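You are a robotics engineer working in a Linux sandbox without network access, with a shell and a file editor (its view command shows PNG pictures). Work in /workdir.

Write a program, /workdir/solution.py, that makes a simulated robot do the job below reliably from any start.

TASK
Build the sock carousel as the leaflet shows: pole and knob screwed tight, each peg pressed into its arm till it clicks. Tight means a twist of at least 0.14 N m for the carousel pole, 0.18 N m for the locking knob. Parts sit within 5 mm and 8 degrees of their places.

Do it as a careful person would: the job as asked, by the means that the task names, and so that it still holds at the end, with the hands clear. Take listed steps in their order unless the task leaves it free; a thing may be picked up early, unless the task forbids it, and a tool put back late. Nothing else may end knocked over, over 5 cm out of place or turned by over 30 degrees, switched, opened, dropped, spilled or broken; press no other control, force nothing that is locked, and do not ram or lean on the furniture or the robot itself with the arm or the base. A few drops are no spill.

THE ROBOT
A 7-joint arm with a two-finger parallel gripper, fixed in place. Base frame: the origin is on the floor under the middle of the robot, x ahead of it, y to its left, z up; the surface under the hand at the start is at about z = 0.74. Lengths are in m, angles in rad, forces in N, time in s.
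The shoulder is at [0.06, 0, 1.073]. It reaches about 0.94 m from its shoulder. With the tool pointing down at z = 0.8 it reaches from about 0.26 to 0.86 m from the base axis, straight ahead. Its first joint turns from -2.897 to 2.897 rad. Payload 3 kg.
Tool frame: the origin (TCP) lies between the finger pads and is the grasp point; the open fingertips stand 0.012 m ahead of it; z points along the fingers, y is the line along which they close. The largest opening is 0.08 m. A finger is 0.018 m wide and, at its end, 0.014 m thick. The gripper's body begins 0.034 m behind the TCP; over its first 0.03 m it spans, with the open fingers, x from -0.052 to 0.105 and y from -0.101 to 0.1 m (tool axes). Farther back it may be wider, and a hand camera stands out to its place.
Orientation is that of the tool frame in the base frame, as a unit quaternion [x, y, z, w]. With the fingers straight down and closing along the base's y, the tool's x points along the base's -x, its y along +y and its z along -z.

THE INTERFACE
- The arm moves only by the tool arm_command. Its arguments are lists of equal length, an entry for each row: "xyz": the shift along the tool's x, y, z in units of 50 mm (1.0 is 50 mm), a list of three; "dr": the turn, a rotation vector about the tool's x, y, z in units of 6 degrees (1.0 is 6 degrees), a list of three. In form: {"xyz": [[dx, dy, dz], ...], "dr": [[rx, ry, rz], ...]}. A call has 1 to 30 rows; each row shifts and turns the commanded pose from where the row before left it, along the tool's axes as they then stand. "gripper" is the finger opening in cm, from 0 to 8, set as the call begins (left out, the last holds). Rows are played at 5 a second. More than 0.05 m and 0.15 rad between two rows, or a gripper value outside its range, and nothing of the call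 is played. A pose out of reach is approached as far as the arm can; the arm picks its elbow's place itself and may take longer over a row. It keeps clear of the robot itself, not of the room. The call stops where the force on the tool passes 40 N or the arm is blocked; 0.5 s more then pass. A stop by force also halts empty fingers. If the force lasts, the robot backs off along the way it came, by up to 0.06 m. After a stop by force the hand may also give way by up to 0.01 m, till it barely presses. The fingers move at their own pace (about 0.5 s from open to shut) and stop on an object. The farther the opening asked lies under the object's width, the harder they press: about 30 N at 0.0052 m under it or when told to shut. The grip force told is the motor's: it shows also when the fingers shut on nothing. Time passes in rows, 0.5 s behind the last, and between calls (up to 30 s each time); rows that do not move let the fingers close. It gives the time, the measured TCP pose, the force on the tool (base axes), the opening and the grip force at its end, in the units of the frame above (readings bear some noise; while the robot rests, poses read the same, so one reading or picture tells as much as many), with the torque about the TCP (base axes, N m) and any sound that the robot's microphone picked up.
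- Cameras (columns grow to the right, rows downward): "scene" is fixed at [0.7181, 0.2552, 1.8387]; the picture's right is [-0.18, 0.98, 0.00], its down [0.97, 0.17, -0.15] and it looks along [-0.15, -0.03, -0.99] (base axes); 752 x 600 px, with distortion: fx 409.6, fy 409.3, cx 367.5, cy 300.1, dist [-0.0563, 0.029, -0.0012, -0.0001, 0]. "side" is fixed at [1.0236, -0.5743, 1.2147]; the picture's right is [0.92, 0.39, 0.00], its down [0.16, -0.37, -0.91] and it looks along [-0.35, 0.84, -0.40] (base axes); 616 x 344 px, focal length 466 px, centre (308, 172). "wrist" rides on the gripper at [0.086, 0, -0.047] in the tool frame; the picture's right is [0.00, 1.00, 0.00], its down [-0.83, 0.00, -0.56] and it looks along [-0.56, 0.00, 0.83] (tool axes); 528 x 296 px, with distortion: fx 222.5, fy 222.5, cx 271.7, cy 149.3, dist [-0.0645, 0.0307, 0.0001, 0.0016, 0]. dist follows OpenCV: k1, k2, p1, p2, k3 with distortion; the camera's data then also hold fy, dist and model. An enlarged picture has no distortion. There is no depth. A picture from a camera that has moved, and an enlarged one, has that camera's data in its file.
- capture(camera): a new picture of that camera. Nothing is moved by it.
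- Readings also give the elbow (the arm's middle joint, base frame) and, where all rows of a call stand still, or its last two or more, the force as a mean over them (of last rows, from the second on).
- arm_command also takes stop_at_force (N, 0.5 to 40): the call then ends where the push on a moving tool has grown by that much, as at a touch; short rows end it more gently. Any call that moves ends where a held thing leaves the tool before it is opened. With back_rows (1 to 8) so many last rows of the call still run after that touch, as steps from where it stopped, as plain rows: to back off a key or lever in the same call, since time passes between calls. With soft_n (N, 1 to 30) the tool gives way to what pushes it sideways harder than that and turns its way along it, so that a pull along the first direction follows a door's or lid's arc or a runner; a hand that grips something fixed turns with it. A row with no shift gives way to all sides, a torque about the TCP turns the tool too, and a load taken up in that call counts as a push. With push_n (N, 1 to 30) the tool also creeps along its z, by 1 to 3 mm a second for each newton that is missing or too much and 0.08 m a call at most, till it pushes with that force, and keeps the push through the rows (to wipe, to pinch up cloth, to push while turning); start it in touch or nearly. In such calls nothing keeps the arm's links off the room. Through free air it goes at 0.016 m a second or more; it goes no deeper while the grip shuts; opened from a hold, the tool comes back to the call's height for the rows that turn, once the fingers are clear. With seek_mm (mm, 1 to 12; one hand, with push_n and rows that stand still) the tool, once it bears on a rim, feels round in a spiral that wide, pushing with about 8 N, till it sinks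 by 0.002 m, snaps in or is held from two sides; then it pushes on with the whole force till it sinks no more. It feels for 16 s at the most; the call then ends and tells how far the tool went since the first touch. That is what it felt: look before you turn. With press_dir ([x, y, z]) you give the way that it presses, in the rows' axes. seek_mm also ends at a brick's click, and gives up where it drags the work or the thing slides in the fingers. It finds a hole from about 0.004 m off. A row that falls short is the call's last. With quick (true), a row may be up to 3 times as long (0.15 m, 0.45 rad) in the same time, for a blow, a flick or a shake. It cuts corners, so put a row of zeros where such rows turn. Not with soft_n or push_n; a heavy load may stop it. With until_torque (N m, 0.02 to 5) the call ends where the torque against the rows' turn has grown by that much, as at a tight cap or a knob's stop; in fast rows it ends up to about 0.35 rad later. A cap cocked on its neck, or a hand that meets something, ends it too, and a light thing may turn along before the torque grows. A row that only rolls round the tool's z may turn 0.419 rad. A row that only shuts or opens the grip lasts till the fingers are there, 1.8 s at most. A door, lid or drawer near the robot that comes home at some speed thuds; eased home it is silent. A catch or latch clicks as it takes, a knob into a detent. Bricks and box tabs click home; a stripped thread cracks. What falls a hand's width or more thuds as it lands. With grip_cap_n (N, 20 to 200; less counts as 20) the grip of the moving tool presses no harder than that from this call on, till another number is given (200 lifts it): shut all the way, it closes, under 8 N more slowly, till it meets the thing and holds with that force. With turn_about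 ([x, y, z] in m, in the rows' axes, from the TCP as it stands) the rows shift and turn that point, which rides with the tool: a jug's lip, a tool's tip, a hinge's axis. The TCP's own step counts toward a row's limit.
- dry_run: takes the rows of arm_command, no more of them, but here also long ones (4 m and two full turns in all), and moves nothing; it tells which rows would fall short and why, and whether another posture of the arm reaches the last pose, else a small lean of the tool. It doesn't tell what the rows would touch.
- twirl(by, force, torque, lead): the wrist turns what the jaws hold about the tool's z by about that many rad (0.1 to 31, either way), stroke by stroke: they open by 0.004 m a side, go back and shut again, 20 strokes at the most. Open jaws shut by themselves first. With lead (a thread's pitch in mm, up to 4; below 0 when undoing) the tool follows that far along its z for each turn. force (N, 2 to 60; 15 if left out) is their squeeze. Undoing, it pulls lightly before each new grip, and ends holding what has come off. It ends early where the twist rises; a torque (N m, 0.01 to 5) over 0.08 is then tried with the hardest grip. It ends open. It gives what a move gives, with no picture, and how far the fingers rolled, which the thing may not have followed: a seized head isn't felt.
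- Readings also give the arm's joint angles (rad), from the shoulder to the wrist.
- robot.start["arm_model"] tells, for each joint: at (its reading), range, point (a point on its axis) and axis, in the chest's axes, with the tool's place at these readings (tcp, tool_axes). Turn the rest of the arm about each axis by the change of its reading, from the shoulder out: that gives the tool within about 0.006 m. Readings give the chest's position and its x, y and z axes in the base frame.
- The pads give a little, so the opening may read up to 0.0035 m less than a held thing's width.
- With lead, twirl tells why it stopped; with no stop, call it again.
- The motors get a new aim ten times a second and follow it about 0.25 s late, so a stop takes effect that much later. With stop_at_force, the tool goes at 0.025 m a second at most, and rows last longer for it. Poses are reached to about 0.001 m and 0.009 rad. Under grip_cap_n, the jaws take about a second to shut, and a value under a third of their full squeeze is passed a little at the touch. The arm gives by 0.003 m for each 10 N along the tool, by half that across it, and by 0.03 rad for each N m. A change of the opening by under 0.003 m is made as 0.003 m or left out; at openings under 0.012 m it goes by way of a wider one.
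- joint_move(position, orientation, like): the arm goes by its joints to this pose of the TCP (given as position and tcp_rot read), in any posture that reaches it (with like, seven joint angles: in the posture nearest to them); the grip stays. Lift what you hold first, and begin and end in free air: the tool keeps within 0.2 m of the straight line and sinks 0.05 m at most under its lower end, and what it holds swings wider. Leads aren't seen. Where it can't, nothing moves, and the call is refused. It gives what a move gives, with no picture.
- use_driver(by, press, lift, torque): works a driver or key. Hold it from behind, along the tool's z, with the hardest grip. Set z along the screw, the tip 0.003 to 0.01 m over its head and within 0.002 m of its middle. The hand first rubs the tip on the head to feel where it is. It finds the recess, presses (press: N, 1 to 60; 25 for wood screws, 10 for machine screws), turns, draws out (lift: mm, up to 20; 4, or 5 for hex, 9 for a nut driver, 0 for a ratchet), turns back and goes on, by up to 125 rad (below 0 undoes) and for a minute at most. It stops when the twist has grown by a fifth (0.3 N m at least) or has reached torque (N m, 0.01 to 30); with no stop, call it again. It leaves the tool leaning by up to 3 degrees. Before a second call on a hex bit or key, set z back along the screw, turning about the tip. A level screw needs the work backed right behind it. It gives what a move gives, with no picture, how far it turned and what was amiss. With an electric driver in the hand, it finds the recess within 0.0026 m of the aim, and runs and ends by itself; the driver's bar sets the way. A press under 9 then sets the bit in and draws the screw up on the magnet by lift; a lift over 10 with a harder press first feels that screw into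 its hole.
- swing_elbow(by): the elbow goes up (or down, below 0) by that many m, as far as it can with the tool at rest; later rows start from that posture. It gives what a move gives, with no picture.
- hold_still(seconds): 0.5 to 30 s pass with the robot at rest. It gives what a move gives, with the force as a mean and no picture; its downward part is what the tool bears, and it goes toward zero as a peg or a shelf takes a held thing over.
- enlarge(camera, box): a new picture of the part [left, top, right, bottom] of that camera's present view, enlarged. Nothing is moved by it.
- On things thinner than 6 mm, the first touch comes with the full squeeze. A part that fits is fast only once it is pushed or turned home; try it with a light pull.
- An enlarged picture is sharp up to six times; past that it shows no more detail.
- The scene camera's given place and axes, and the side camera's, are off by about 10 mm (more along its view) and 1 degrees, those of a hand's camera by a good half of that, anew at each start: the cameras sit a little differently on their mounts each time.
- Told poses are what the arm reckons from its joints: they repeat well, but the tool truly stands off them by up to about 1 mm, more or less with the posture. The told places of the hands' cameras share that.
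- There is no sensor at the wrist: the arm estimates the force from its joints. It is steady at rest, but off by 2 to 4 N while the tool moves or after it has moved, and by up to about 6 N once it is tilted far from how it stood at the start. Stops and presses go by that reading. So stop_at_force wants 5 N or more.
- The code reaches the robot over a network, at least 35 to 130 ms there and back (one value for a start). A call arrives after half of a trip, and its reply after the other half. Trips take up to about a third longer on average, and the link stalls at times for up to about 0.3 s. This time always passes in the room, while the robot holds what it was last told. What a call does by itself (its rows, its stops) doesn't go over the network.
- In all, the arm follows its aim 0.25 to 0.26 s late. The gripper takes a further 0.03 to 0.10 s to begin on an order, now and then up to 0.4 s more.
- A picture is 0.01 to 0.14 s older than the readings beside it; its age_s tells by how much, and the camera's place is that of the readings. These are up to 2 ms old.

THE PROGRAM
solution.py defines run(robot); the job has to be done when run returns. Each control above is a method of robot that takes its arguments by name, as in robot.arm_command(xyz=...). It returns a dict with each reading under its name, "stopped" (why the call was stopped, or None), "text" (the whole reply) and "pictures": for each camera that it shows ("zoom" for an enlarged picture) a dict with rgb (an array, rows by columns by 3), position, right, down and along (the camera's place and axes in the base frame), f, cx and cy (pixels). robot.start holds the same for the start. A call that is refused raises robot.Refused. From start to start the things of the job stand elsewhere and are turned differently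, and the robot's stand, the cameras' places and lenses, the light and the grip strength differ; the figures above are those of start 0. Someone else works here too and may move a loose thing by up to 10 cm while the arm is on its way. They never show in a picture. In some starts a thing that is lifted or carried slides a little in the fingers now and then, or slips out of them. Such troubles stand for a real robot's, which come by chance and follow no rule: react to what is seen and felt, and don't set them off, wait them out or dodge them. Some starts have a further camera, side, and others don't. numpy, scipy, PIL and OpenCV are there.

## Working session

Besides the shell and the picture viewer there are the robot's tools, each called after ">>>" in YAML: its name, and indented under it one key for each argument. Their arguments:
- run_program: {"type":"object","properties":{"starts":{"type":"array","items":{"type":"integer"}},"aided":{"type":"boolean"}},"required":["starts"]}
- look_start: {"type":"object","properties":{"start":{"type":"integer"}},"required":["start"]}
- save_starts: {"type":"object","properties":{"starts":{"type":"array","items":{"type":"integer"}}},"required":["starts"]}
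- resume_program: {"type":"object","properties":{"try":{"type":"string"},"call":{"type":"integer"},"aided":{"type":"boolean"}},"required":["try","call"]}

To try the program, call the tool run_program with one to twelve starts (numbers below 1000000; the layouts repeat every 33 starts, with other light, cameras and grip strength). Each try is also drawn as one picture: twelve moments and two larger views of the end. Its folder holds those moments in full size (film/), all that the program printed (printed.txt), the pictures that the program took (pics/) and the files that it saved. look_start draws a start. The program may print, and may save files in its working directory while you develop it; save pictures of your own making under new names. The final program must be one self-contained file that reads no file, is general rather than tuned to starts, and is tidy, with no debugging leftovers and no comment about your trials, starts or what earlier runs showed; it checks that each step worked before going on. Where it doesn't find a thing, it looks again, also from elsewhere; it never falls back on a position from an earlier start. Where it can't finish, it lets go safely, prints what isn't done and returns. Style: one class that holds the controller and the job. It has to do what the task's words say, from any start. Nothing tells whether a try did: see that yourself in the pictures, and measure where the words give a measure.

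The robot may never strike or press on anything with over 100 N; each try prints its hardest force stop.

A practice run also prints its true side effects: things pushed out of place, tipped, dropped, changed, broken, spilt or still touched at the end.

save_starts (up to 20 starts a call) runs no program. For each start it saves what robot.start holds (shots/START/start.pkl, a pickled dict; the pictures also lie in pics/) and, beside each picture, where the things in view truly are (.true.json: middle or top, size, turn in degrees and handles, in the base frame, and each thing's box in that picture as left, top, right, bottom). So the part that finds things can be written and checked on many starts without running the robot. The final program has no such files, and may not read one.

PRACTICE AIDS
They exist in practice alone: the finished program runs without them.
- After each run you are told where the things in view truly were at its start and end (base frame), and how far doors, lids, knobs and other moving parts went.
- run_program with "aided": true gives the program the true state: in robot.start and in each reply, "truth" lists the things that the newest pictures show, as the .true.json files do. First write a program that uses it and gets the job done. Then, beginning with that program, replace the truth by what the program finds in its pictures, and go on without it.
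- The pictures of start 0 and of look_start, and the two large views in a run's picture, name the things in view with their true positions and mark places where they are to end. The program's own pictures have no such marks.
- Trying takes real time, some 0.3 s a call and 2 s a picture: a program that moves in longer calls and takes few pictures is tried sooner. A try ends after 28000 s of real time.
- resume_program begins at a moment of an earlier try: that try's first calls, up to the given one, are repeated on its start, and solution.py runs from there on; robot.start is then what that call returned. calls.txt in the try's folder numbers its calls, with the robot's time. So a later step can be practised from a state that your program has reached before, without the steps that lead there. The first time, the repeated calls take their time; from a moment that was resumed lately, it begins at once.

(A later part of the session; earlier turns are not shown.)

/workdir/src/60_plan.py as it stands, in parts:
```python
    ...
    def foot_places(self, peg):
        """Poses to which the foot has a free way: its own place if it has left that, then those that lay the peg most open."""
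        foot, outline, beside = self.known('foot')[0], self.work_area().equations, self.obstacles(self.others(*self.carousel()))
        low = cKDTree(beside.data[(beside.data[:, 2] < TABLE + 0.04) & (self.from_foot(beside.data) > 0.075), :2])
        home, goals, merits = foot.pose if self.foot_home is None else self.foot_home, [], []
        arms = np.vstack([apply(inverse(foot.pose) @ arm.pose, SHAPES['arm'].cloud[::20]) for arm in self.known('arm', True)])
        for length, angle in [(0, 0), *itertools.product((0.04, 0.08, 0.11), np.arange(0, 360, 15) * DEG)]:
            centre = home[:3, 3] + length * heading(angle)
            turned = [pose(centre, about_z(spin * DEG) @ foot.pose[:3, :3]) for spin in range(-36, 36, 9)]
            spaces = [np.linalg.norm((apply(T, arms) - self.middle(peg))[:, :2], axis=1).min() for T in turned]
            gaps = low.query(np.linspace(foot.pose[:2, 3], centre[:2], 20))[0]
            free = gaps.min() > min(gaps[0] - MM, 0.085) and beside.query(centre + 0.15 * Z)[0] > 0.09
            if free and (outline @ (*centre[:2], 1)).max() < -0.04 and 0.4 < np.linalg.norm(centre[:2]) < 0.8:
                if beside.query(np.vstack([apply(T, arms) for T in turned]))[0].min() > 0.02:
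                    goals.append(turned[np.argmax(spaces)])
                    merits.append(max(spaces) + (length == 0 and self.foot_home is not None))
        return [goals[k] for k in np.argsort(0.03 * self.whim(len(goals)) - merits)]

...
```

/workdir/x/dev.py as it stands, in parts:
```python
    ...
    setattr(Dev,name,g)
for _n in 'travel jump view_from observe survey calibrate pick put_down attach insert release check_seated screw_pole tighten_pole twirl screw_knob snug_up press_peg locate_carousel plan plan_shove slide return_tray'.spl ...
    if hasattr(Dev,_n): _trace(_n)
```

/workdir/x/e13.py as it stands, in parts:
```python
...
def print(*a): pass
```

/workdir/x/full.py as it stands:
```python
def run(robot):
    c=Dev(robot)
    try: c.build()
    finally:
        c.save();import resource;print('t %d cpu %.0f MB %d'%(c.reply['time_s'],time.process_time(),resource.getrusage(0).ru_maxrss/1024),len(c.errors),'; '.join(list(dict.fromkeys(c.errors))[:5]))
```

```bash
cd /workdir && cut -c1-170 runs/059_start57/debug.txt | sed 's/ q \[[^]]*\]//' | grep -v 'fit peg' | awk '/shift_carousel/{p=1} p' | head -75
```

```text
> shift_carousel peg
> plan peg
  plan peg [257. 613. 749.] c1.1 slant 45 lean 0 w22 o36   2 in_hand [32.5  0.  46.6]
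> carry_carousel
   .457 1040.6 [ 262.7  624.  1016. ] F [-0.2, 1.9, 0.1] Mz -0.19 o 0.052
> travel
   .458 1042.6 [336.7 507.8 982.9] F [0.9, 1.4, 1.9] Mz -0.06 o 0.052
look 122
  fit knob [122] match [1.] n 84 [1.1 0.3 0.2] [0. 0. 0. 0.] at [338.  507.7 919.1] tilt 0.0
   .460 1043.5 [337.8 508.3 962.8] F [-0.2, 0.1, 1.2] Mz -0.03 o 0.052
   .461 1045.0 [338.2 508.1 937.6] F [0.4, 0.5, -0.5] Mz 0.03 o 0.052
   .462 1045.7 [338.1 508.1 937.8] F [0.4, 0.6, -0.6] Mz 0.02 o 0.052
   .463 1046.7 [337.9 508.  937.8] F [-0.2, -0.5, -0.4] Mz -0.03 o 0.0372
   .464 1048.5 [337.6 507.1 946.8] F [1.2, -2.6, -14.9] Mz -0.21 o 0.0372
   .465 1053.5 [393.  412.3 947.6] F [0.0, 0.8, -15.5] Mz -0.09 o 0.0372
   .466 1055.2 [393.4 412.5 938.1] F [0.6, 0.1, -13.5] Mz 0.0 o 0.0372
   .467 1056.2 [393.7 412.7 938.6] F [-1.2, 0.1, -0.7] Mz 0.09 o 0.052
   .468 1057.1 [393.5 412.6 982.8] F [0.5, -2.3, 0.8] Mz -0.13 o 0.052
> locate_carousel
> view_from 0.38
> travel
   .469 1060.0 [ 369.1  367.5 1116.4] F [0.2, 0.8, -0.6] Mz -0.26 o 0.052
look 123
  fit foot [123] match [0.85 0.   0.06 0.29 0.02 0.   0.08] n 239 [0.9 3.7 0. ] [-0.   0.  -3.4 -0. ] at [394.8 415.2 739.7] tilt 0.0
  fit foot [123] match [0.82 0.   0.03 0.   0.23 0.16 0.02] n 244 [ 0.9  3.4 -0. ] [ 0.  -0.   3.4  0. ] at [394.9 414.9 739.7] tilt 0.0
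  fit foot [123] match [0.59 0.33 0.78 0.81 0.86 0.79 1.  ] n 295 [-0.4  0.5 -0. ] [ 0.   0.  12.6  0. ] at [393.6 412.1 739.7] tilt 0.0
  fit foot [123] match [0.69 0.33 1.   1.   0.95 0.95 1.  ] n 235 [-0.4  0.5 -0. ] [0.  0.  0.6 0. ] at [393.6 412.1 739.7] tilt 0.0
  fit foot [123] match [0.62 0.25 0.78 0.8  0.84 0.8  1.  ] n 290 [-0.4  0.5 -0. ] [  0.    0.  -11.3  -0. ] at [393.6 412.1 739.7] tilt 0.0
  fit foot [123] match [0.86 0.   0.12 0.07 0.22 0.12 0.05] n 240 [ 0.5  3.8 -0. ] [-0.  -0.  -3.5 -0. ] at [394.5 415.3 739.7] tilt 0.0
< shift_carousel cpu 3.9
> plan peg
  plan peg [257. 613. 749.] c1.5 slant 38 lean 0 w22 o36   2 in_hand [37.5  0.  42. ]
   .471 1064.1 [ 369.2  367.5 1116.2] F [0.1, 0.8, -0.5] Mz -0.27 o 0.0361
> travel
   .472 1068.5 [245.1 624.2 815.1] F [0.1, -1.0, 0.7] Mz 0.07 o 0.0361
look 124
> observe
> plan peg
  plan peg [257. 612. 752.] c0.9 slant 45 lean 0 w22 o36   2 in_hand [31.8  0.  44.2]
   .474 1072.0 [245.  622.8 814.9] F [-0.8, -0.5, -0.7] Mz 0.12 o 0.0361
   .475 1074.9 [245.2 623.1 755.7] F [-0.1, 0.5, 2.1] Mz 0.27 o 0.0361
   .476 1075.9 [245.2 623.  755.3] F [0.8, 0.1, 1.8] Mz 0.23 o 0.0208
   .477 1078.8 [245.  622.4 816.1] F [0.5, -2.5, 0.9] Mz 0.15 o 0.0208
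< pick cpu 9.5
> insert
> view_from 0.17
> travel
   .478 1083.1 [358.  343.3 993.4] F [1.2, 0.3, 0.5] Mz -0.14 o 0.0208
look 125
  fit arm [125] match [0.99] n 112 [ 0.5  1.1 -0.2] [0.  0.  0.2 0. ] at [393.8 411.8 896.7] tilt 1.5
> travel
   .480 1085.6 [309.2 303.8 991.8] F [1.4, 0.9, 0.2] Mz -0.03 o 0.0208
   .481 1087.0 [309.1 303.5 971.8] F [-0.9, 0.1, 0.2] Mz -0.13 o 0.0208
look 126
  fit arm [126] match [0.97] n 117 [ 0.1  0.7 -0.3] [-0.4 -0.2 -0.1  0. ] at [394.5 411.1 896. ] tilt 1.4
   .483 1089.0 [309.4 303.5 964.7] F [-1.0, 0.1, 0.3] Mz -0.07 o 0.0208
look 127
  fit arm [127] match [0.96] n 119 [-0.   0.3 -0.2] [-0.2 -0.   0.   0. ] at [394.7 410.9 895.7] tilt 1.4
   .485 1090.9 [309.5 303.8 959.4] F [-0.9, 0.2, 1.1] Mz -0.1 o 0.0208
   .486 1091.7 [309.4 303.7 959.2] F [-0.5, 0.1, 1.6] Mz -0.1 o 0.0208
   .487 1093.6 [309.2 303.8 925. ] F [-0.1, 0.5, 1.2] Mz -0.12 o 0.0208
look 128
> release
   .489 1095.5 [309.2 303.8 925.2] F [-0.1, 0.5, 1.3] Mz -0.11 o 0.0317
   .490 1096.7 [325.6 281.2 961.9] F [1.6, -1.0, -1.8] Mz -0.31 o 0.0317
< insert cpu 3.7
> check_seated peg peg
look 129
< attach cpu 13.4
@ 491 advance peg 0
> press_peg peg
   .492 1097.9 [325.4 281.4 961.7] F [1.6, -0.8, -1.8] Mz -0.29 o 0.0
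> travel
   .493 1100.3 [309.5 305.6 974.9] F [0.5, 0.3, 0.4] Mz -0.07 o 0.0
   .494 1101.1 [307.6 303.6 940.1] F [1.2, -1.8, 0.2] Mz 0.01 o 0.0
```

View /workdir/runs/059_start57/film.png

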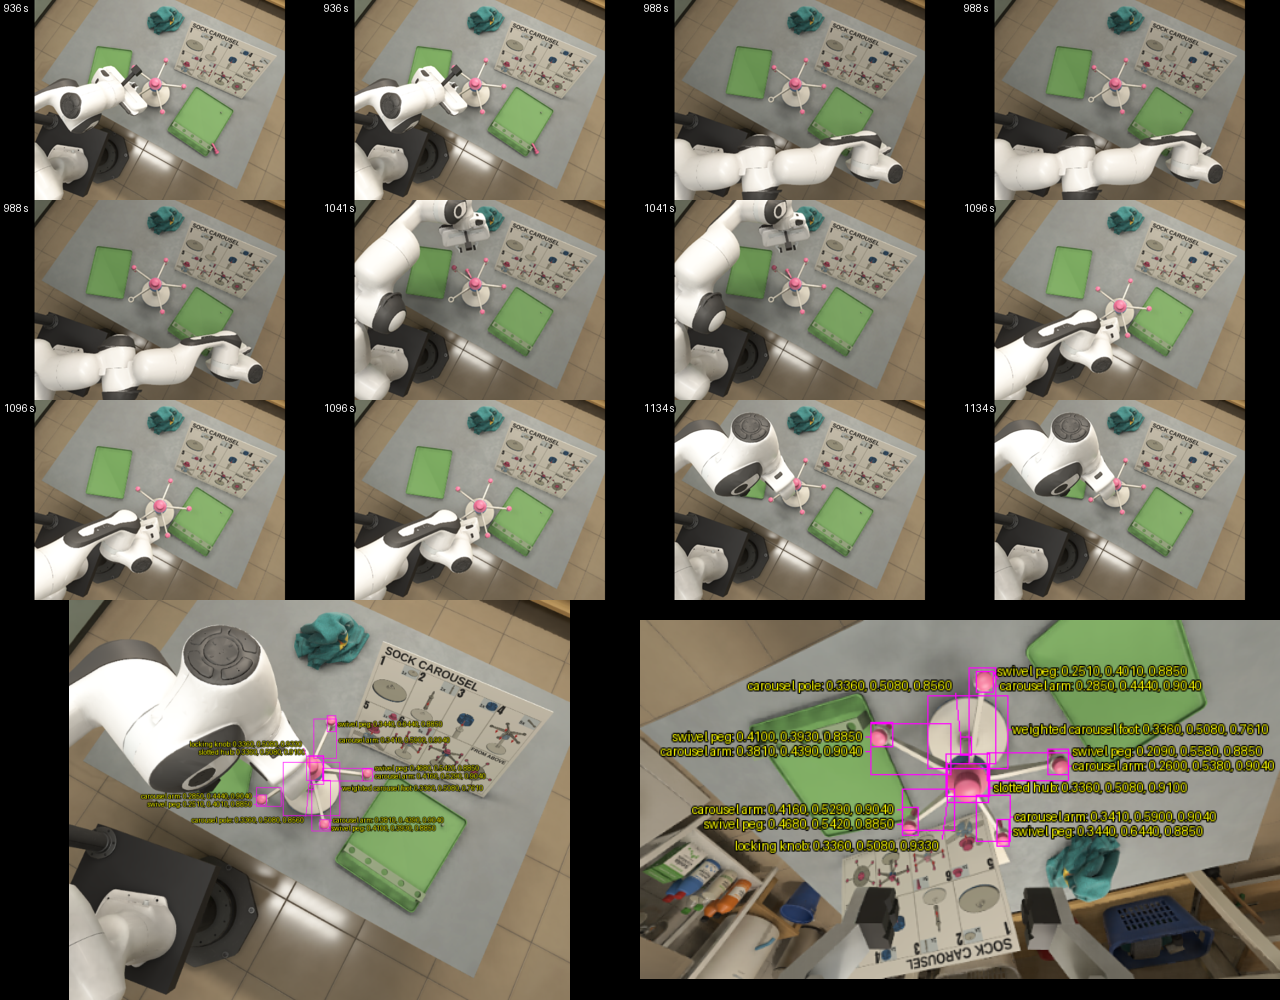

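```bash
cd /workdir && sed -i 's/(outline @ (\*centre\[:2\], 1)).max() < -0.04/(outline @ (*centre[:2], 1)).max() < -0.055/' src/60_plan.py && grep -n 'outline @' src/60_plan.py && sed -i "s/plan plan_shove slide return_tray'/plan plan_shove slide return_tray shift_carousel carry_carousel return_carousel seek'/" x/dev.py && ./mk.sh x/full.py && python3 -c "import ast;ast.parse(open('solution.py').read())"
```

```text
254:            if free and (outline @ (*centre[:2], 1)).max() < -0.055 and 0.4 < np.linalg.norm(centre[:2]) < 0.8:
```

>>> run_program:
  starts: [60,90,63,64,65,86,87,93]

```text
start 60: the program ran to its end; ended at 1483 s after 542 calls; force stops 0; side effects: none; picture: runs/060_start60/film.png
truly, at the start (base frame, m): weighted carousel foot middle [0.586, 0.479, 0.761], turned 24.0 degrees; slotted hub middle [0.804, 0.368, 0.764], turned 45.0 degrees; carousel arm middle [0.288, 0.498, 0.755], turned -35.0 degrees; carousel arm middle [0.32, 0.544, 0.755], turned -35.0 degrees; carousel arm middle [0.352, 0.59, 0.755], turned -35.0 degrees; carousel arm middle [0.384, 0.636, 0.755], turned -35.0 degrees; carousel arm middle [0.416, 0.682, 0.755], turned -35.0 degrees; carousel pole middle [0.867, 0.171, 0.759], turned 44.0 degrees; locking knob middle [0.895, 0.252, 0.76], turned 52.0 degrees; swivel peg middle [0.678, 0.252, 0.777], turned -40.0 degrees; swivel peg middle [0.716, 0.22, 0.777], turned -40.0 degrees; swivel peg middle [0.805, 0.167, 0.752], turned -94.0 degrees; swivel peg middle [0.84, 0.2, 0.752], turned -21.0 degrees; swivel peg middle [0.747, 0.174, 0.752], turned 123.0 degrees; green arm tray middle [0.352, 0.59, 0.746], turned -35.0 degrees
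truly, at the end (base frame, m): weighted carousel foot middle [0.588, 0.477, 0.761], turned 22.0 degrees; slotted hub middle [0.588, 0.478, 0.91], turned 152.0 degrees; carousel arm middle [0.528, 0.422, 0.904], turned -137.0 degrees; carousel arm middle [0.516, 0.517, 0.904], turned 151.0 degrees; carousel arm middle [0.623, 0.403, 0.904], turned -65.0 degrees; carousel arm middle [0.604, 0.558, 0.904], turned 79.0 degrees; carousel arm middle [0.67, 0.488, 0.904], turned 8.0 degrees; carousel pole middle [0.588, 0.477, 0.856], turned -46.0 degrees; locking knob middle [0.588, 0.477, 0.933], turned 25.0 degrees; swivel peg middle [0.615, 0.612, 0.885], turned -85.0 degrees; swivel peg middle [0.724, 0.496, 0.885], turned -157.0 degrees; swivel peg middle [0.468, 0.544, 0.885], turned -135.0 degrees; swivel peg middle [0.646, 0.354, 0.885], turned -17.0 degrees; swivel peg middle [0.488, 0.384, 0.885], turned -20.0 degrees; green peg tray middle [0.821, 0.267, 0.767], turned -40.0 degrees
The carousel is built.
t 1482 cpu 580 MB 296 4 travel@456: the arm is not in the fingers; check_seated@467: the arm has not stayed in its place; travel@574: the arm is not in the fingers; check_seated@584: the arm has not stayed in its place

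start 90: the program ran to its end; ended at 931 s after 434 calls; force stops 0; side effects: none; picture: runs/060_start90/film.png
truly, at the start (base frame, m): weighted carousel foot middle [0.336, 0.514, 0.761], turned 141.0 degrees; slotted hub middle [0.595, 0.539, 0.764], turned -16.0 degrees; carousel arm middle [0.062, 0.436, 0.755], turned 10.0 degrees; carousel arm middle [0.052, 0.491, 0.755], turned 10.0 degrees; carousel arm middle [0.042, 0.546, 0.755], turned 10.0 degrees; carousel arm middle [0.032, 0.601, 0.755], turned 10.0 degrees; carousel arm middle [0.022, 0.656, 0.755], turned 10.0 degrees; carousel pole middle [0.699, 0.383, 0.83], turned -43.0 degrees; locking knob middle [0.61, 0.423, 0.76], turned 166.0 degrees; swivel peg middle [0.496, 0.369, 0.777], turned -16.0 degrees; swivel peg middle [0.544, 0.356, 0.777], turned -16.0 degrees; swivel peg middle [0.656, 0.489, 0.752], turned 117.0 degrees; swivel peg middle [0.737, 0.441, 0.757], turned 164.0 degrees; swivel peg middle [0.73, 0.322, 0.755], turned -13.0 degrees; green arm tray middle [0.042, 0.546, 0.746], turned 10.0 degrees
truly, at the end (base frame, m): weighted carousel foot middle [0.337, 0.514, 0.761], turned 140.0 degrees; slotted hub middle [0.337, 0.514, 0.91], turned 169.0 degrees; carousel arm middle [0.297, 0.442, 0.904], turned -119.0 degrees; carousel arm middle [0.256, 0.53, 0.904], turned 169.0 degrees; carousel arm middle [0.411, 0.55, 0.904], turned 26.0 degrees; carousel arm middle [0.327, 0.596, 0.904], turned 97.0 degrees; carousel arm middle [0.393, 0.454, 0.904], turned -47.0 degrees; carousel pole middle [0.337, 0.514, 0.856], turned -134.0 degrees; locking knob middle [0.337, 0.514, 0.933], turned 108.0 degrees; swivel peg middle [0.32, 0.65,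 0.885], turned -9.0 degrees; swivel peg middle [0.46, 0.574, 0.885], turned 161.0 degrees; swivel peg middle [0.43, 0.415, 0.885], turned 59.0 degrees; swivel peg middle [0.203, 0.541, 0.885], turned 123.0 degrees; swivel peg middle [0.271, 0.395, 0.885], turned -42.0 degrees
The carousel is built.
t 931 cpu 103 MB 278 0

start 63: the program ran to its end; ended at 1256 s after 499 calls; force stops 0; side effects: none; picture: runs/060_start63/film.png
truly, at the start (base frame, m): weighted carousel foot middle [0.564, 0.202, 0.761], turned -91.0 degrees; slotted hub middle [0.772, 0.085, 0.764], turned -44.0 degrees; carousel arm middle [0.325, 0.33, 0.755], turned -49.0 degrees; carousel arm middle [0.368, 0.367, 0.755], turned -49.0 degrees; carousel arm middle [0.41, 0.404, 0.755], turned -49.0 degrees; carousel arm middle [0.452, 0.44, 0.755], turned -49.0 degrees; carousel arm middle [0.494, 0.477, 0.755], turned -49.0 degrees; carousel pole middle [0.822, 0.013, 0.759], turned 173.0 degrees; locking knob middle [0.734, -0.05, 0.76], turned -75.0 degrees; swivel peg middle [0.604, -0.017, 0.777], turned -44.0 degrees; swivel peg middle [0.64, -0.051, 0.777], turned -44.0 degrees; swivel peg middle [0.692, -0.149, 0.757], turned 46.0 degrees; swivel peg middle [0.796, -0.097, 0.752], turned -126.0 degrees; swivel peg middle [0.838, -0.038, 0.752], turned 27.0 degrees; green arm tray middle [0.41, 0.404, 0.746], turned -49.0 degrees
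truly, at the end (base frame, m): weighted carousel foot middle [0.565, 0.201, 0.761], turned -104.0 degrees; slotted hub middle [0.565, 0.201, 0.91], turned -20.0 degrees; carousel arm middle [0.519, 0.269, 0.904], turned 124.0 degrees; carousel arm middle [0.486, 0.177, 0.904], turned -162.0 degrees; carousel arm middle [0.615, 0.267, 0.904], turned 53.0 degrees; carousel arm middle [0.643, 0.174, 0.904], turned -19.0 degrees; carousel arm middle [0.563, 0.119, 0.904], turned -91.0 degrees; carousel pole middle [0.565, 0.201, 0.856], turned 56.0 degrees; locking knob middle [0.565, 0.201, 0.933], turned 135.0 degrees; swivel peg middle [0.694, 0.156, 0.885], turned 38.0 degrees; swivel peg middle [0.647, 0.31, 0.885], turned 138.0 degrees; swivel peg middle [0.435, 0.16, 0.885], turned -57.0 degrees; swivel peg middle [0.488, 0.314, 0.885], turned 76.0 degrees; swivel peg middle [0.562, 0.065, 0.885], turned -45.0 degrees
The carousel is built.
t 1255 cpu 348 MB 289 3 pick@86: the pole is not in the fingers; travel@402: the arm is not in the fingers; check_seated@411: the arm has not stayed in its place

start 64: the program ran to its end; ended at 991 s after 449 calls; force stops 0; side effects: none; picture: runs/060_start64/film.png
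truly, at the start (base frame, m): weighted carousel foot middle [0.421, 0.465, 0.761], turned 53.0 degrees; slotted hub middle [0.614, 0.488, 0.76], turned 110.0 degrees; carousel arm middle [0.081, 0.577, 0.755], turned -51.0 degrees; carousel arm middle [0.125, 0.612, 0.755], turned -51.0 degrees; carousel arm middle [0.169, 0.646, 0.755], turned -51.0 degrees; carousel arm middle [0.212, 0.681, 0.755], turned -51.0 degrees; carousel arm middle [0.256, 0.716, 0.755], turned -51.0 degrees; carousel pole middle [0.715, 0.278, 0.759], turned 33.0 degrees; locking knob middle [0.688, 0.213, 0.76], turned -137.0 degrees; swivel peg middle [0.521, 0.241, 0.777], turned -41.0 degrees; swivel peg middle [0.558, 0.208, 0.777], turned -41.0 degrees; swivel peg middle [0.596, 0.176, 0.777], turned -41.0 degrees; swivel peg middle [0.762, 0.189, 0.757], turned 139.0 degrees; swivel peg middle [0.63, 0.24, 0.752], turned 105.0 degrees; green arm tray middle [0.169, 0.646, 0.746], turned -51.0 degrees
truly, at the end (base frame, m): weighted carousel foot middle [0.421, 0.464, 0.761], turned 45.0 degrees; slotted hub middle [0.421, 0.464, 0.91], turned -60.0 degrees; carousel arm middle [0.366, 0.403, 0.904], turned -132.0 degrees; carousel arm middle [0.346, 0.498, 0.904], turned 156.0 degrees; carousel arm middle [0.463, 0.394, 0.904], turned -59.0 degrees; carousel arm middle [0.428, 0.546, 0.904], turned 85.0 degrees; carousel arm middle [0.501, 0.482, 0.904], turned 13.0 degrees; carousel pole middle [0.421, 0.464, 0.856], turned -9.0 degrees; locking knob middle [0.421, 0.464, 0.933], turned -78.0 degrees; swivel peg middle [0.491, 0.347, 0.885], turned -133.0 degrees; swivel peg middle [0.433, 0.6, 0.885], turned -162.0 degrees; swivel peg middle [0.554, 0.494, 0.885],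 turned 72.0 degrees; swivel peg middle [0.296, 0.519, 0.885], turned 73.0 degrees; swivel peg middle [0.33, 0.362, 0.885], turned -32.0 degrees
The carousel is built.
t 991 cpu 151 MB 285 1 pick@220: the fingers did not close on the hub

start 65: the program ran to its end; ended at 948 s after 428 calls; force stops 0; side effects: none; picture: runs/060_start65/film.png
truly, at the start (base frame, m): weighted carousel foot middle [0.332, 0.493, 0.761], turned -168.0 degrees; slotted hub middle [0.562, 0.423, 0.764], turned -32.0 degrees; carousel arm middle [0.046, 0.539, 0.755], turned -27.0 degrees; carousel arm middle [0.071, 0.589, 0.755], turned -27.0 degrees; carousel arm middle [0.096, 0.639, 0.755], turned -27.0 degrees; carousel arm middle [0.122, 0.689, 0.755], turned -27.0 degrees; carousel arm middle [0.147, 0.739, 0.755], turned -27.0 degrees; carousel pole middle [0.672, 0.373, 0.83], turned -32.0 degrees; locking knob middle [0.589, 0.267, 0.76], turned -4.0 degrees; swivel peg middle [0.42, 0.288, 0.777], turned -32.0 degrees; swivel peg middle [0.462, 0.262, 0.777], turned -32.0 degrees; swivel peg middle [0.633, 0.338, 0.752], turned 98.0 degrees; swivel peg middle [0.677, 0.239, 0.749], turned -43.0 degrees; swivel peg middle [0.673, 0.18, 0.749], turned 179.0 degrees; green peg tray middle [0.56, 0.324, 0.767], turned -32.0 degrees
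truly, at the end (base frame, m): weighted carousel foot middle [0.332, 0.493, 0.761], turned -168.0 degrees; slotted hub middle [0.332, 0.493, 0.91], turned 94.0 degrees; carousel arm middle [0.252, 0.514, 0.904], turned 166.0 degrees; carousel arm middle [0.288, 0.424, 0.904], turned -122.0 degrees; carousel arm middle [0.408, 0.523, 0.904], turned 22.0 degrees; carousel arm middle [0.384, 0.43, 0.904], turned -50.0 degrees; carousel arm middle [0.327, 0.575, 0.904], turned 93.0 degrees; carousel pole middle [0.332, 0.493, 0.856], turned -91.0 degrees; locking knob middle [0.332, 0.493, 0.933], turned -148.0 degrees; swivel peg middle [0.324, 0.63, 0.885], turned -92.0 degrees; swivel peg middle [0.459, 0.544, 0.885], turned -63.0 degrees; swivel peg middle [0.199, 0.527, 0.885], turned 54.0 degrees; swivel peg middle [0.259, 0.378, 0.885], turned 47.0 degrees; swivel peg middle [0.419, 0.389, 0.885], turned 115.0 degrees
The carousel is built.
t 947 cpu 112 MB 282 0

start 86: the program ran to its end; ended at 1250 s after 513 calls; force stops 0; side effects: none; picture: runs/060_start86/film.png
truly, at the start (base frame, m): weighted carousel foot middle [0.594, 0.275, 0.761], turned -27.0 degrees; slotted hub middle [0.897, 0.136, 0.764], turned 22.0 degrees; carousel arm middle [0.34, 0.378, 0.755], turned -29.0 degrees; carousel arm middle [0.367, 0.427, 0.755], turned -29.0 degrees; carousel arm middle [0.395, 0.476, 0.755], turned -29.0 degrees; carousel arm middle [0.422, 0.525, 0.755], turned -29.0 degrees; carousel arm middle [0.449, 0.574, 0.755], turned -29.0 degrees; carousel pole middle [0.85, -0.042, 0.759], turned 133.0 degrees; locking knob middle [0.833, 0.06, 0.76], turned 162.0 degrees; swivel peg middle [0.683, 0.043, 0.777], turned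 -43.0 degrees; swivel peg middle [0.719, 0.009, 0.777], turned -43.0 degrees; swivel peg middle [0.941, 0.011, 0.757], turned 138.0 degrees; swivel peg middle [0.859, -0.111, 0.748], turned 55.0 degrees; swivel peg middle [0.796, -0.102, 0.756], turned 59.0 degrees
truly, at the end (base frame, m): weighted carousel foot middle [0.594, 0.276, 0.761], turned -27.0 degrees; slotted hub middle [0.594, 0.276, 0.91], turned -148.0 degrees; carousel arm middle [0.524, 0.233, 0.904], turned -148.0 degrees; carousel arm middle [0.532, 0.33, 0.904], turned 139.0 degrees; carousel arm middle [0.676, 0.268, 0.904], turned -5.0 degrees; carousel arm middle [0.626, 0.352, 0.904], turned 67.0 degrees; carousel arm middle [0.613, 0.195, 0.904], turned -77.0 degrees; carousel pole middle [0.594, 0.276, 0.856], turned -30.0 degrees; locking knob middle [0.594, 0.276, 0.933], turned -7.0 degrees; swivel peg middle [0.647, 0.402, 0.885], turned 77.0 degrees; swivel peg middle [0.73, 0.263, 0.885], turned -48.0 degrees; swivel peg middle [0.491, 0.365, 0.885], turned 44.0 degrees; swivel peg middle [0.477, 0.204, 0.885], turned -20.0 degrees; swivel peg middle [0.625, 0.142, 0.885], turned 2.0 degrees; green peg tray middle [0.826, 0.051, 0.767], turned -42.0 degrees
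The carousel is built.
t 1249 cpu 317 MB 294 1 pick@308: the hub is not in the fingers

start 87: the program ran to its end; ended at 1213 s after 463 calls; force stops 0; side effects: none; picture: runs/060_start87/film.png
truly, at the start (base frame, m): weighted carousel foot middle [0.475, 0.545, 0.761], turned 133.0 degrees; slotted hub middle [0.672, 0.538, 0.764], turned 3.0 degrees; carousel arm middle [0.101, 0.456, 0.755], turned -30.0 degrees; carousel arm middle [0.129, 0.504, 0.755], turned -30.0 degrees; carousel arm middle [0.158, 0.553, 0.755], turned -30.0 degrees; carousel arm middle [0.186, 0.601, 0.755], turned -30.0 degrees; carousel arm middle [0.214, 0.649, 0.755], turned -30.0 degrees; carousel pole middle [0.766, 0.334, 0.759], turned 165.0 degrees; locking knob middle [0.789, 0.419, 0.76], turned 80.0 degrees; swivel peg middle [0.605, 0.33, 0.777], turned -15.0 degrees; swivel peg middle [0.653, 0.317, 0.777], turned -15.0 degrees; swivel peg middle [0.727, 0.27, 0.752], turned -15.0 degrees; swivel peg middle [0.71, 0.396, 0.752], turned 48.0 degrees; swivel peg middle [0.765, 0.259, 0.756], turned 65.0 degrees; green arm tray middle [0.158, 0.553, 0.746], turned -30.0 degrees
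truly, at the end (base frame, m): weighted carousel foot middle [0.477, 0.544, 0.761], turned 128.0 degrees; slotted hub middle [0.477, 0.543, 0.91], turned -51.0 degrees; carousel arm middle [0.398, 0.565, 0.904], turned 165.0 degrees; carousel arm middle [0.53, 0.48, 0.904], turned -51.0 degrees; carousel arm middle [0.472, 0.625, 0.904], turned 94.0 degrees; carousel arm middle [0.554, 0.573, 0.904], turned 21.0 degrees; carousel arm middle [0.433, 0.475, 0.904], turned -123.0 degrees; carousel pole middle [0.477, 0.544, 0.856], turned -35.0 degrees; locking knob middle [0.477, 0.544, 0.933], turned -93.0 degrees; swivel peg middle [0.469, 0.68, 0.885], turned 74.0 degrees; swivel peg middle [0.605, 0.592, 0.885], turned -127.0 degrees; swivel peg middle [0.403, 0.429, 0.885], turned -25.0 degrees; swivel peg middle [0.346, 0.579, 0.885], turned -100.0 degrees; swivel peg middle [0.564, 0.438, 0.885], turned -141.0 degrees
The carousel is built.
t 1212 cpu 300 MB 284 0

start 93: the program ran to its end; ended at 1268 s after 514 calls; force stops 0; side effects: none; picture: runs/060_start93/film.png
truly, at the start (base frame, m): weighted carousel foot middle [0.587, 0.478, 0.761], turned 24.0 degrees; slotted hub middle [0.804, 0.368, 0.764], turned 45.0 degrees; carousel arm middle [0.288, 0.498, 0.755], turned -35.0 degrees; carousel arm middle [0.32, 0.544, 0.755], turned -35.0 degrees; carousel arm middle [0.352, 0.59, 0.755], turned -35.0 degrees; carousel arm middle [0.384, 0.636, 0.755], turned -35.0 degrees; carousel arm middle [0.416, 0.682, 0.755], turned -35.0 degrees; carousel pole middle [0.867, 0.171, 0.759], turned 44.0 degrees; locking knob middle [0.895, 0.251, 0.76], turned 52.0 degrees; swivel peg middle [0.678, 0.252, 0.777], turned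 -40.0 degrees; swivel peg middle [0.717, 0.22, 0.777], turned -40.0 degrees; swivel peg middle [0.805, 0.167, 0.752], turned -94.0 degrees; swivel peg middle [0.84, 0.2, 0.752], turned -21.0 degrees; swivel peg middle [0.747, 0.174, 0.752], turned 123.0 degrees
truly, at the end (base frame, m): weighted carousel foot middle [0.586, 0.478, 0.761], turned 24.0 degrees; slotted hub middle [0.586, 0.479, 0.91], turned -64.0 degrees; carousel arm middle [0.622, 0.405, 0.904], turned -64.0 degrees; carousel arm middle [0.527, 0.422, 0.904], turned -137.0 degrees; carousel arm middle [0.514, 0.518, 0.904], turned 151.0 degrees; carousel arm middle [0.668, 0.49, 0.904], turned 8.0 degrees; carousel arm middle [0.601, 0.56, 0.904], turned 80.0 degrees; carousel pole middle [0.586, 0.478, 0.856], turned -46.0 degrees; locking knob middle [0.586, 0.478, 0.933], turned 12.0 degrees; swivel peg middle [0.61, 0.613, 0.885], turned -94.0 degrees; swivel peg middle [0.722, 0.498, 0.885], turned -153.0 degrees; swivel peg middle [0.466, 0.544, 0.885], turned -119.0 degrees; swivel peg middle [0.646, 0.356, 0.885], turned -35.0 degrees; swivel peg middle [0.487, 0.385, 0.885], turned -26.0 degrees; green peg tray middle [0.818, 0.27, 0.767], turned -40.0 degrees
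The carousel is built.
t 1267 cpu 363 MB 286 0
```

```bash
cd /workdir && f(){ cut -c1-230 | sed 's/ q \[[^]]*\]//'; }; for s in 60 63; do grep -B9 -A2 '^! travel' runs/060_start$s/debug.txt | f; echo =====; done; grep -B5 '^! pick' runs/060_start63/debug.txt runs/060_start86/debug.txt runs/060_start64/debug.txt -h | f; grep -c '> seek' runs/060_*/debug.txt
```

```text
  plan arm [383. 637. 753.] c0.2 slant 0 lean 0 w7 o21   2 in_hand [-50.1  -0.   13.7]
   .123 447.2 [358.4 654.  818. ] F [0.0, -0.5, -1.0] Mz 0.22 o 0.0211
   .124 450.3 [358.6 653.9 757.8] F [0.7, -0.3, 0.8] Mz 0.08 o 0.0211
   .125 451.3 [358.9 653.9 758.2] F [0.0, -0.2, 1.6] Mz 0.02 o 0.007
   .126 454.4 [358.7 653.6 818.3] F [-0.3, -0.3, -2.8] Mz -0.05 o 0.007
> insert
> view_from 0.17
> travel
   .127 456.2 [416.9 626.5 859.7] F [1.4, -1.2, -1.6] Mz 0.13 o 0.0 stopped in row 5: the held thing left the tool; the commanded pose is now the measured one
! travel RuntimeError('the arm is not in the fingers')
   .128 461.2 [417.6 627.1 967.9] F [0.0, -0.9, -2.1] Mz 0.1 o 0.0
   .129 462.4 [417.6 627.2 967.8] F [0.0, -0.9, -2.1] Mz 0.1 o 0.0801
--
  plan arm [351. 591. 753.] c0.3 slant 0 lean 0 w7 o21   2 in_hand [-50.1  -0.   13.7]
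   .188 565.8 [327.5 607.5 818.5] F [0.5, -0.5, -0.5] Mz 0.04 o 0.0213
   .189 568.8 [326.  608.4 757.9] F [1.1, -1.9, 0.2] Mz -0.06 o 0.0213
   .190 569.8 [326.3 608.4 758.1] F [-0.7, -0.3, 0.0] Mz 0.03 o 0.0066
   .191 572.8 [325.8 608.  818.8] F [0.9, -0.8, -2.7] Mz 0.09 o 0.007
> insert
> view_from 0.17
> travel
   .192 574.2 [389.6 614.9 886.4] F [-0.4, -0.3, -0.5] Mz -0.07 o 0.0 heard: thud stopped in row 4: the held thing left the tool; the commanded pose is now the measured one
! travel RuntimeError('the arm is not in the fingers')
   .193 578.2 [389.7 615.3 967.6] F [1.1, -0.1, -2.1] Mz -0.09 o 0.0
   .194 579.4 [389.7 615.2 967.5] F [1.1, -0.1, -2.0] Mz -0.09 o 0.0801
=====
  plan arm [367. 368. 753.] c0.3 slant 0 lean 0 w7 o21   2 in_hand [-50.1  -0.   13.5]
   .158 394.4 [347.  389.8 819.1] F [0.5, 0.0, -1.6] Mz 0.09 o 0.0212
   .159 397.4 [347.6 389.8 757.7] F [1.7, -0.6, 0.5] Mz 0.12 o 0.0212
   .160 398.3 [347.4 389.8 758.8] F [0.7, 0.4, 0.6] Mz -0.07 o 0.007
   .161 401.3 [347.2 389.2 818.7] F [1.6, -1.0, -3.0] Mz 0.06 o 0.007
> insert
> view_from 0.17
> travel
   .162 402.6 [350.4 388.7 919.4] F [-1.0, -1.3, -1.1] Mz 0.02 o 0.0 stopped in row 4: the held thing left the tool; the commanded pose is now the measured one
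! travel RuntimeError('the arm is not in the fingers')
   .163 405.2 [350.1 388.9 968.8] F [-0.3, -1.0, -3.1] Mz -0.04 o 0.0
   .164 406.4 [350.  388.9 968.7] F [-0.3, -1.0, -3.1] Mz -0.05 o 0.08
=====
< plan cpu 5.0
   .23 79.4 [800.4  14.  827.9] F [2.6, -0.1, -0.2] Mz -0.02 o 0.0358
   .24 82.4 [800.2  13.2 767.3] F [0.9, -1.4, 0.6] Mz 0.03 o 0.0358
   .25 83.4 [800.1  13.2 767.2] F [2.0, -1.6, -0.9] Mz -0.01 o 0.0206
   .26 86.0 [800.1  12.9 823.1] F [1.4, 0.0, -1.8] Mz 0.09 o 0.0 stopped in row 6: the held thing left the tool; the commanded pose is now the measured one
! pick RuntimeError('the pole is not in the fingers')
--
< plan cpu 3.9
   .99 302.6 [893.9 136.3 849.5] F [2.3, 1.0, 2.3] Mz 0.07 o 0.0378
   .100 305.6 [893.2 136.  790.5] F [0.0, -1.8, 1.7] Mz -0.04 o 0.0378
   .101 306.6 [893.2 136.1 790.7] F [-0.1, -1.4, 2.1] Mz -0.07 o 0.0223
   .102 308.1 [893.3 135.8 816.4] F [-0.5, -1.6, 1.5] Mz 0.02 o 0.0 stopped in row 3: the held thing left the tool; the commanded pose is now the measured one
! pick RuntimeError('the hub is not in the fingers')
--
   .83 214.4 [614.8 487.6 843.9] F [-1.3, 0.4, -0.4] Mz 0.07 o 0.0374
   .84 217.4 [613.6 487.9 784.9] F [-0.6, -0.1, 0.0] Mz 0.04 o 0.0374
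   .85 218.3 [613.6 487.8 784.9] F [0.2, -0.4, 0.5] Mz 0.05 o 0.0
   .86 219.3 [613.5 487.9 784.9] F [0.1, -0.6, 0.5] Mz 0.06 o 0.0382
   .87 220.3 [613.8 487.8 844.3] F [-0.5, -0.2, 0.5] Mz 0.02 o 0.0382
! pick RuntimeError('the fingers did not close on the hub')
runs/060_start60/debug.txt:3
runs/060_start63/debug.txt:2
runs/060_start64/debug.txt:3
runs/060_start65/debug.txt:3
runs/060_start86/debug.txt:1
runs/060_start87/debug.txt:2
runs/060_start90/debug.txt:2
runs/060_start93/debug.txt:2
```

```bash
cd /workdir && f(){ cut -c1-260 | sed 's/ q \[[^]]*\]//'; }; grep -h -B1 -A4 '> seek' runs/060_*/debug.txt | f | head -70
```

```text
   .178 545.7 [594.8 525.9 935.6] F [0.9, -1.5, 1.0] Mz -0.07 o 0.0064 stopped in row 3: the force on the tool changed by as much as was asked; the commanded pose now lies on the ro
> seek
   .179 548.8 [595.  526.2 935.4] F [0.7, -1.8, 3.9] Mz -0.09 o 0.0064
   .180 555.8 [594.1 527.9 913.7] F [1.3, 0.0, 0.4] Mz 0.01 o 0.0064 the tool went since the first touch: [-0.0009, 0.0016, -0.0218] stopped in row 2: it sank and bears again, or is held from two sides; the commanded pos
   .181 556.6 [594.  528.  913.7] F [2.0, -1.2, 0.3] Mz 0.01 o 0.0064
> release
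--
   .222 643.2 [612.6 434.5 923.4] F [-0.2, -1.6, 0.0] Mz 0.1 o 0.007 stopped in row 4: the force on the tool changed by as much as was asked; the commanded pose now lies on the ro
> seek
   .223 646.3 [612.2 434.6 922.9] F [0.4, -1.9, 4.6] Mz 0.09 o 0.007
   .224 651.6 [613.1 432.2 902.4] F [1.3, -0.4, 1.5] Mz 0.09 o 0.007 the tool went since the first touch: [0.0008, -0.0025, -0.0203] stopped in row 2: it sank and bears again, or is held from two sides; the commanded pos
   .225 652.4 [612.9 431.9 904.1] F [-0.5, 1.2, -1.4] Mz 0.05 o 0.007
> release
--
   .250 702.6 [543.4 498.6 933.5] F [0.6, -0.6, -0.8] Mz -0.03 o 0.0064 stopped in row 4: the force on the tool changed by as much as was asked; the commanded pose now lies on the ro
> seek
   .251 705.7 [542.7 498.7 914.6] F [0.9, 0.3, 1.0] Mz 0.09 o 0.0064
   .252 706.5 [542.4 498.7 911.8] F [-2.0, 0.5, 1.3] Mz -0.1 o 0.0064
> release
   .253 707.5 [542.8 498.4 911.8] F [0.6, -0.3, 0.6] Mz -0.09 o 0.0174
--
   .125 341.5 [615.1 192.8 930.7] F [1.3, 0.6, 0.4] Mz -0.03 o 0.007 stopped in row 3: the force on the tool changed by as much as was asked; the commanded pose now lies on the ro
> seek
   .126 344.5 [615.8 193.  930.5] F [-0.1, 0.4, 5.6] Mz -0.02 o 0.007
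   .127 349.1 [616.3 194.  910. ] F [0.4, -0.6, 0.5] Mz -0.02 o 0.007 the tool went since the first touch: [0.0006, 0.001, -0.0203] stopped in row 2: it sank and bears again, or is held from two sides; the commanded pose
   .128 350.2 [616.8 194.2 908.8] F [0.5, -0.6, 2.2] Mz -0.08 o 0.007 stopped in row 1: the force on the tool changed by as much as was asked; the commanded pose now lies on the ro
> release
--
   .214 485.2 [495.2 268.4 926.8] F [-1.0, -0.2, -0.6] Mz -0.01 o 0.0062 stopped in row 4: the force on the tool changed by as much as was asked; the commanded pose now lies on the ro
> seek
   .215 488.1 [495.2 267.9 915.3] F [-0.7, -0.6, 0.3] Mz 0.07 o 0.0062
   .216 495.9 [496.2 269.1 902.9] F [0.0, 0.5, -0.7] Mz -0.09 o 0.0062 the tool went since the first touch: [0.0013, 0.0011, -0.0003] stopped in row 2: it sank and bears again, or is held from two sides; the commanded po
   .217 496.7 [495.9 268.5 906.8] F [-4.3, -1.5, -3.2] Mz -0.09 o 0.0062
> release
--
   .148 314.2 [419.3 514.4 933. ] F [-0.1, 1.2, -0.3] Mz 0.01 o 0.0068 stopped in row 3: the force on the tool changed by as much as was asked; the commanded pose now lies on the ro
> seek
   .149 317.1 [419.7 514.8 932.8] F [-0.7, -0.2, 5.3] Mz 0.0 o 0.0068
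   .150 320.9 [419.6 515.2 911.8] F [0.0, 1.1, 0.6] Mz 0.01 o 0.0068 the tool went since the first touch: [0.0002, 0.0005, -0.021] stopped in row 2: it sank and bears again, or is held from two sides; the commanded pose 
   .151 321.6 [419.8 515.3 910.7] F [-1.1, -1.1, 2.0] Mz 0.14 o 0.0068
> release
--
   .172 347.3 [452.1 424.4 931. ] F [-1.0, 0.1, -1.5] Mz 0.06 o 0.0068 stopped in row 3: the force on the tool changed by as much as was asked; the commanded pose now lies on the ro
> seek
   .173 350.3 [452.4 424.5 908.9] F [1.2, -2.8, 4.7] Mz 0.05 o 0.0068
   .174 351.1 [452.9 424.8 908.8] F [-1.6, -1.9, 9.5] Mz 0.1 o 0.0068
> release
   .175 352.6 [453.  424.5 909.1] F [-0.6, -0.3, 0.7] Mz -0.02 o 0.0169
--
   .221 416.8 [393.6 422.8 929.9] F [0.0, -1.5, 1.9] Mz 0.17 o 0.0068 stopped in row 3: the force on the tool changed by as much as was asked; the commanded pose now lies on the ro
> seek
   .222 419.8 [393.5 422.7 909.2] F [0.0, -1.0, 0.9] Mz 0.08 o 0.0068
   .223 420.5 [393.5 422.7 909. ] F [-0.7, -1.6, 3.4] Mz 0.08 o 0.0068
> release
   .224 421.5 [393.4 422.7 907.9] F [1.0, -0.3, 0.5] Mz 0.08 o 0.0169
--
   .118 257.5 [376.9 517.2 931. ] F [-0.4, 0.6, 0.1] Mz 0.1 o 0.0071 stopped in row 3: the force on the tool changed by as much as was asked; the commanded pose now lies on the ro
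> seek
   .119 260.5 [376.8 516.8 914.2] F [0.4, 0.7, 0.6] Mz 0.0 o 0.0071
   .120 261.5 [376.5 517.4 909.2] F [1.9, -1.9, 1.6] Mz 0.04 o 0.0071
> release
   .121 262.5 [376.1 516.4 907.8] F [-0.4, 0.2, 0.5] Mz 0.01 o 0.017
--
   .188 359.0 [283.  501.1 931.7] F [-1.2, -0.3, 0.5] Mz 0.05 o 0.0071 stopped in row 2: the force on the tool changed by as much as was asked; the commanded pose now lies on the ro
> seek
   .189 362.0 [282.8 500.9 931.4] F [-0.4, -0.1, 4.6] Mz 0.11 o 0.0071
   .190 367.4 [279.9 500.5 910.3] F [0.4, 0.1, 1.5] Mz 0.13 o 0.0071 the tool went since the first touch: [-0.003, -0.0001, -0.021] stopped in row 2: it sank and bears again, or is held from two sides; the commanded pose 
   .191 368.2 [279.9 501.4 908.9] F [-2.1, -0.1, 3.8] Mz 0.08 o 0.0071
> release
--
```

```bash
cd /workdir && cat src/*.py > solution.py && cp solution.py /tmp/final_v3.py && rm -rf src_v3 && cp -r src src_v3 && python3 - <<'E'
import ast,re
s=open('solution.py').read();t=ast.parse(s)
names=[n.name for n in ast.walk(t) if isinstance(n,(ast.FunctionDef,ast.ClassDef))]
consts=[x.id for n in t.body if isinstance(n,ast.Assign) for tg in n.targets for x in ast.walk(tg) if isinstance(x,ast.Name)]
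imps=[(a.asname or a.name) for n in t.body if isinstance(n,(ast.Import,ast.ImportFrom)) for a in n.names]
print('unused',[n for n in names+consts+imps if len(re.findall(r'\b'+n+r'\b',s))<2])
print('classes',[n.name for n in ast.walk(t) if isinstance(n,ast.ClassDef)])
print(max(map(len,s.splitlines())),len(s.splitlines()))
E
grep -n -i 'open(\|pickle\|truth\|debug\|trial\|start [0-9]\|print(' solution.py; sed -n 1,22p solution.py; grep -n '#' solution.py | cut -c1-170 | head -70
```

```text
unused ['run', '__init__']
classes ['CarouselBuilder']
145 2226
484:        trials = np.vstack([best, best[chance.integers(len(best), size=500)]
486:        score, count = np.zeros(len(trials)), 0
491:            at = np.rint(s.J[::every] @ trials.T).astype(int) + s.steps
495:        best = trials[np.argsort(0.004 * ((x + trials) ** 2).sum(1) - score / count)[:12]]
622:            trials = best + size * chance.normal(size=(150, 4)) * (stance.step, stance.step, 0, 4 * DEG)
623:            trials[0] = best
624:            trials[:, 2] = ground(trials[:, :3])
625:            trials = trials[np.isfinite(trials[:, 2])]
626:            trial_scores = likeness(view, camera, maps, depth, stance, trials)
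627:            best = trials[trial_scores.argmax()]
628:        found.append((trial_scores.max(), pose(best[:3], about_z(best[3])) @ stance.rest))
2201:            print('The carousel is built.')
2203:            print(f'The carousel is not finished, for {error}. Still to be fitted: {", ".join(self.missing())}.')
2221:            print(f'The place is not tidied, for {error}.')
"""Builds the sock carousel: pole, hub, five arms, knob, five pegs.

Parts are found by their colours and measured by fitting their shapes to the edges in the pictures.
Grasps are chosen by a search that checks reach and clearance; every step is checked before the next.
"""
import itertools
from types import SimpleNamespace as Record

import cv2
import numpy as np
from scipy.optimize import least_squares
from scipy.spatial import ConvexHull, cKDTree
from scipy.spatial.transform import Rotation

MM = 0.001
DEG = np.pi / 180
X, Y, Z = np.eye(3)
TABLE = 0.74
TRAY_FLOOR = TABLE + 4 * MM


# ---------------------------------------------------------------- poses
22:# ---------------------------------------------------------------- poses
109:# ---------------------------------------------------------------- the arm's kinematics
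176:# ---------------------------------------------------------------- shapes (given in mm, kept in m)
287:# Shadows blur the outline of a hub or an arm that stands on something; otherwise it counts.
300:# ---------------------------------------------------------------- pictures
500:# ---------------------------------------------------------------- finding things
522:    elif colour == 'green':  # the peg tray is the one that holds something pink
526:    else:  # white things are lighter than what is round them, or else a little warmer in hue than the grey table
654:# How things rest, as roll and pitch in degrees: first the usual way, then the ways in which they may have fallen.
659:# What it takes to believe in a thing: its likeness, the share of its edges found, their sum, the share of it in sight.
665:# ---------------------------------------------------------------- the hand and its grasps
667:# Boxes (x, x, y, y, z, z in mm) in the tool's axes, mirrored in y. Those of the palm carry a small margin.
671:# Balls (x, y, z and radius in mm) round the wrist and the forearm, in the forearm's axes, and how far they may sway.
675:# Where parts are gripped: the point and the width in mm, and a cost.
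750:    backs = [(back, 0) for back in (0, 3, 6, 8.5, 10)]  # how far the TCP stays back along the fingers, and how far up
783:# ---------------------------------------------------------------- the job
790:HUB_YAW = 44 * DEG  # from straight away from the robot to a slot
791:# How each part goes on: onto what, where it is let go in that thing's axes, how far it goes in before that,
792:# the point of it that goes in first, and in how many turns about its axis it may stand.
823:    # ------------------------------------------------------------ what is known
900:    # ------------------------------------------------------------ moving
959:        if np.isnan(first).any():  # the arm is too stretched to rise
1040:    # ------------------------------------------------------------ seeing
1291:        if not self.carousel():  # from afar, the tray's two ends look much alike
1347:    # ------------------------------------------------------------ planning
1559:            else:  # a peg that has to wait is best laid with its head towards the robot
1580:        # Where there is no other way, the fingers may push lying pegs aside.
1649:    # ------------------------------------------------------------ handling parts
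1899:            if not self.reply['stopped']:  # a search that finds nothing ends off to one side
1920:            self.grip(0.08)  # it has slipped out, and may have dropped into its socket
2007:        if any(knob.turns < 0.5 for knob in self.known('knob', True)):  # the knob holds the arms square in their slots
2029:    # ------------------------------------------------------------ fastening
2154:        # A sideways push on an arm can turn the pole back.
2165:    # ------------------------------------------------------------ the whole job
```

```bash
cd /workdir && grep -n 'samples\|sample_scores' src/40_vision.py src/45_spot.py; sed -i 's/\btrials\b/samples/g; s/\btrial_scores\b/sample_scores/g' src/40_vision.py src/45_spot.py && cat src/*.py > solution.py && sed -n '478,497p;618,630p' solution.py
```

```text
    """The step in the parameters that lays the most points on edges, by a narrowing random search."""
    every = max(1, sum(len(s.J) for s in sets) // 300)
    stiffness = np.eye(len(x)) + sum((s.J / s.steps).T @ (s.J / s.steps) for s in sets) * 5 / sum(len(s.J) for s in sets)
    scatter = np.linalg.cholesky(np.linalg.inv(stiffness)).T
    best = np.zeros((1, len(x)))
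    for size in (1.0, 0.5, 0.25, 0.12, 0.06):
        samples = np.vstack([best, best[chance.integers(len(best), size=500)]
                            + size * chance.normal(size=(500, len(x))) @ scatter])
        score, count = np.zeros(len(samples)), 0
        for s in sets:
            blur = max(1, int(0.12 * size * s.steps))
            strength = cv2.dilate(s.strength[::every].astype(np.float32), np.ones((1, 2 * blur - 1), np.uint8))
            strength = cv2.blur(strength, (2 * blur + 1, 1))
            at = np.rint(s.J[::every] @ samples.T).astype(int) + s.steps
            inside = (at >= 0) & (at <= 2 * s.steps)
            score += (np.take_along_axis(strength, np.clip(at, 0, 2 * s.steps), 1) * inside).sum(0)
            count += len(strength)
        best = samples[np.argsort(0.004 * ((x + samples) ** 2).sum(1) - score / count)[:12]]
    return best[0]

        best = places[scores.argmax()]
        near = np.linalg.norm(places[:, :2] - best[:2], axis=1) < 5 * stance.step
        scores[near & (np.abs(wrapped(places[:, 3] - best[3])) < 35 * DEG)] = -1
        for size in (2, 1, 0.5):
            samples = best + size * chance.normal(size=(150, 4)) * (stance.step, stance.step, 0, 4 * DEG)
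            samples[0] = best
            samples[:, 2] = ground(samples[:, :3])
            samples = samples[np.isfinite(samples[:, 2])]
            sample_scores = likeness(view, camera, maps, depth, stance, samples)
            best = samples[sample_scores.argmax()]
        found.append((sample_scores.max(), pose(best[:3], about_z(best[3])) @ stance.rest))
    return found
```

```bash
cd /workdir && sed -i 's/^                            + size \* chance.normal(size=(500/                             + size * chance.normal(size=(500/' src/40_vision.py && cat src/*.py > solution.py && cp solution.py /tmp/final_v3.py && rm -rf src_v3 && cp -r src src_v3 && python3 -c "import solution" && sed -n '484,485p' solution.py
```

```text
        samples = np.vstack([best, best[chance.integers(len(best), size=500)]
                             + size * chance.normal(size=(500, len(x))) @ scatter])
```

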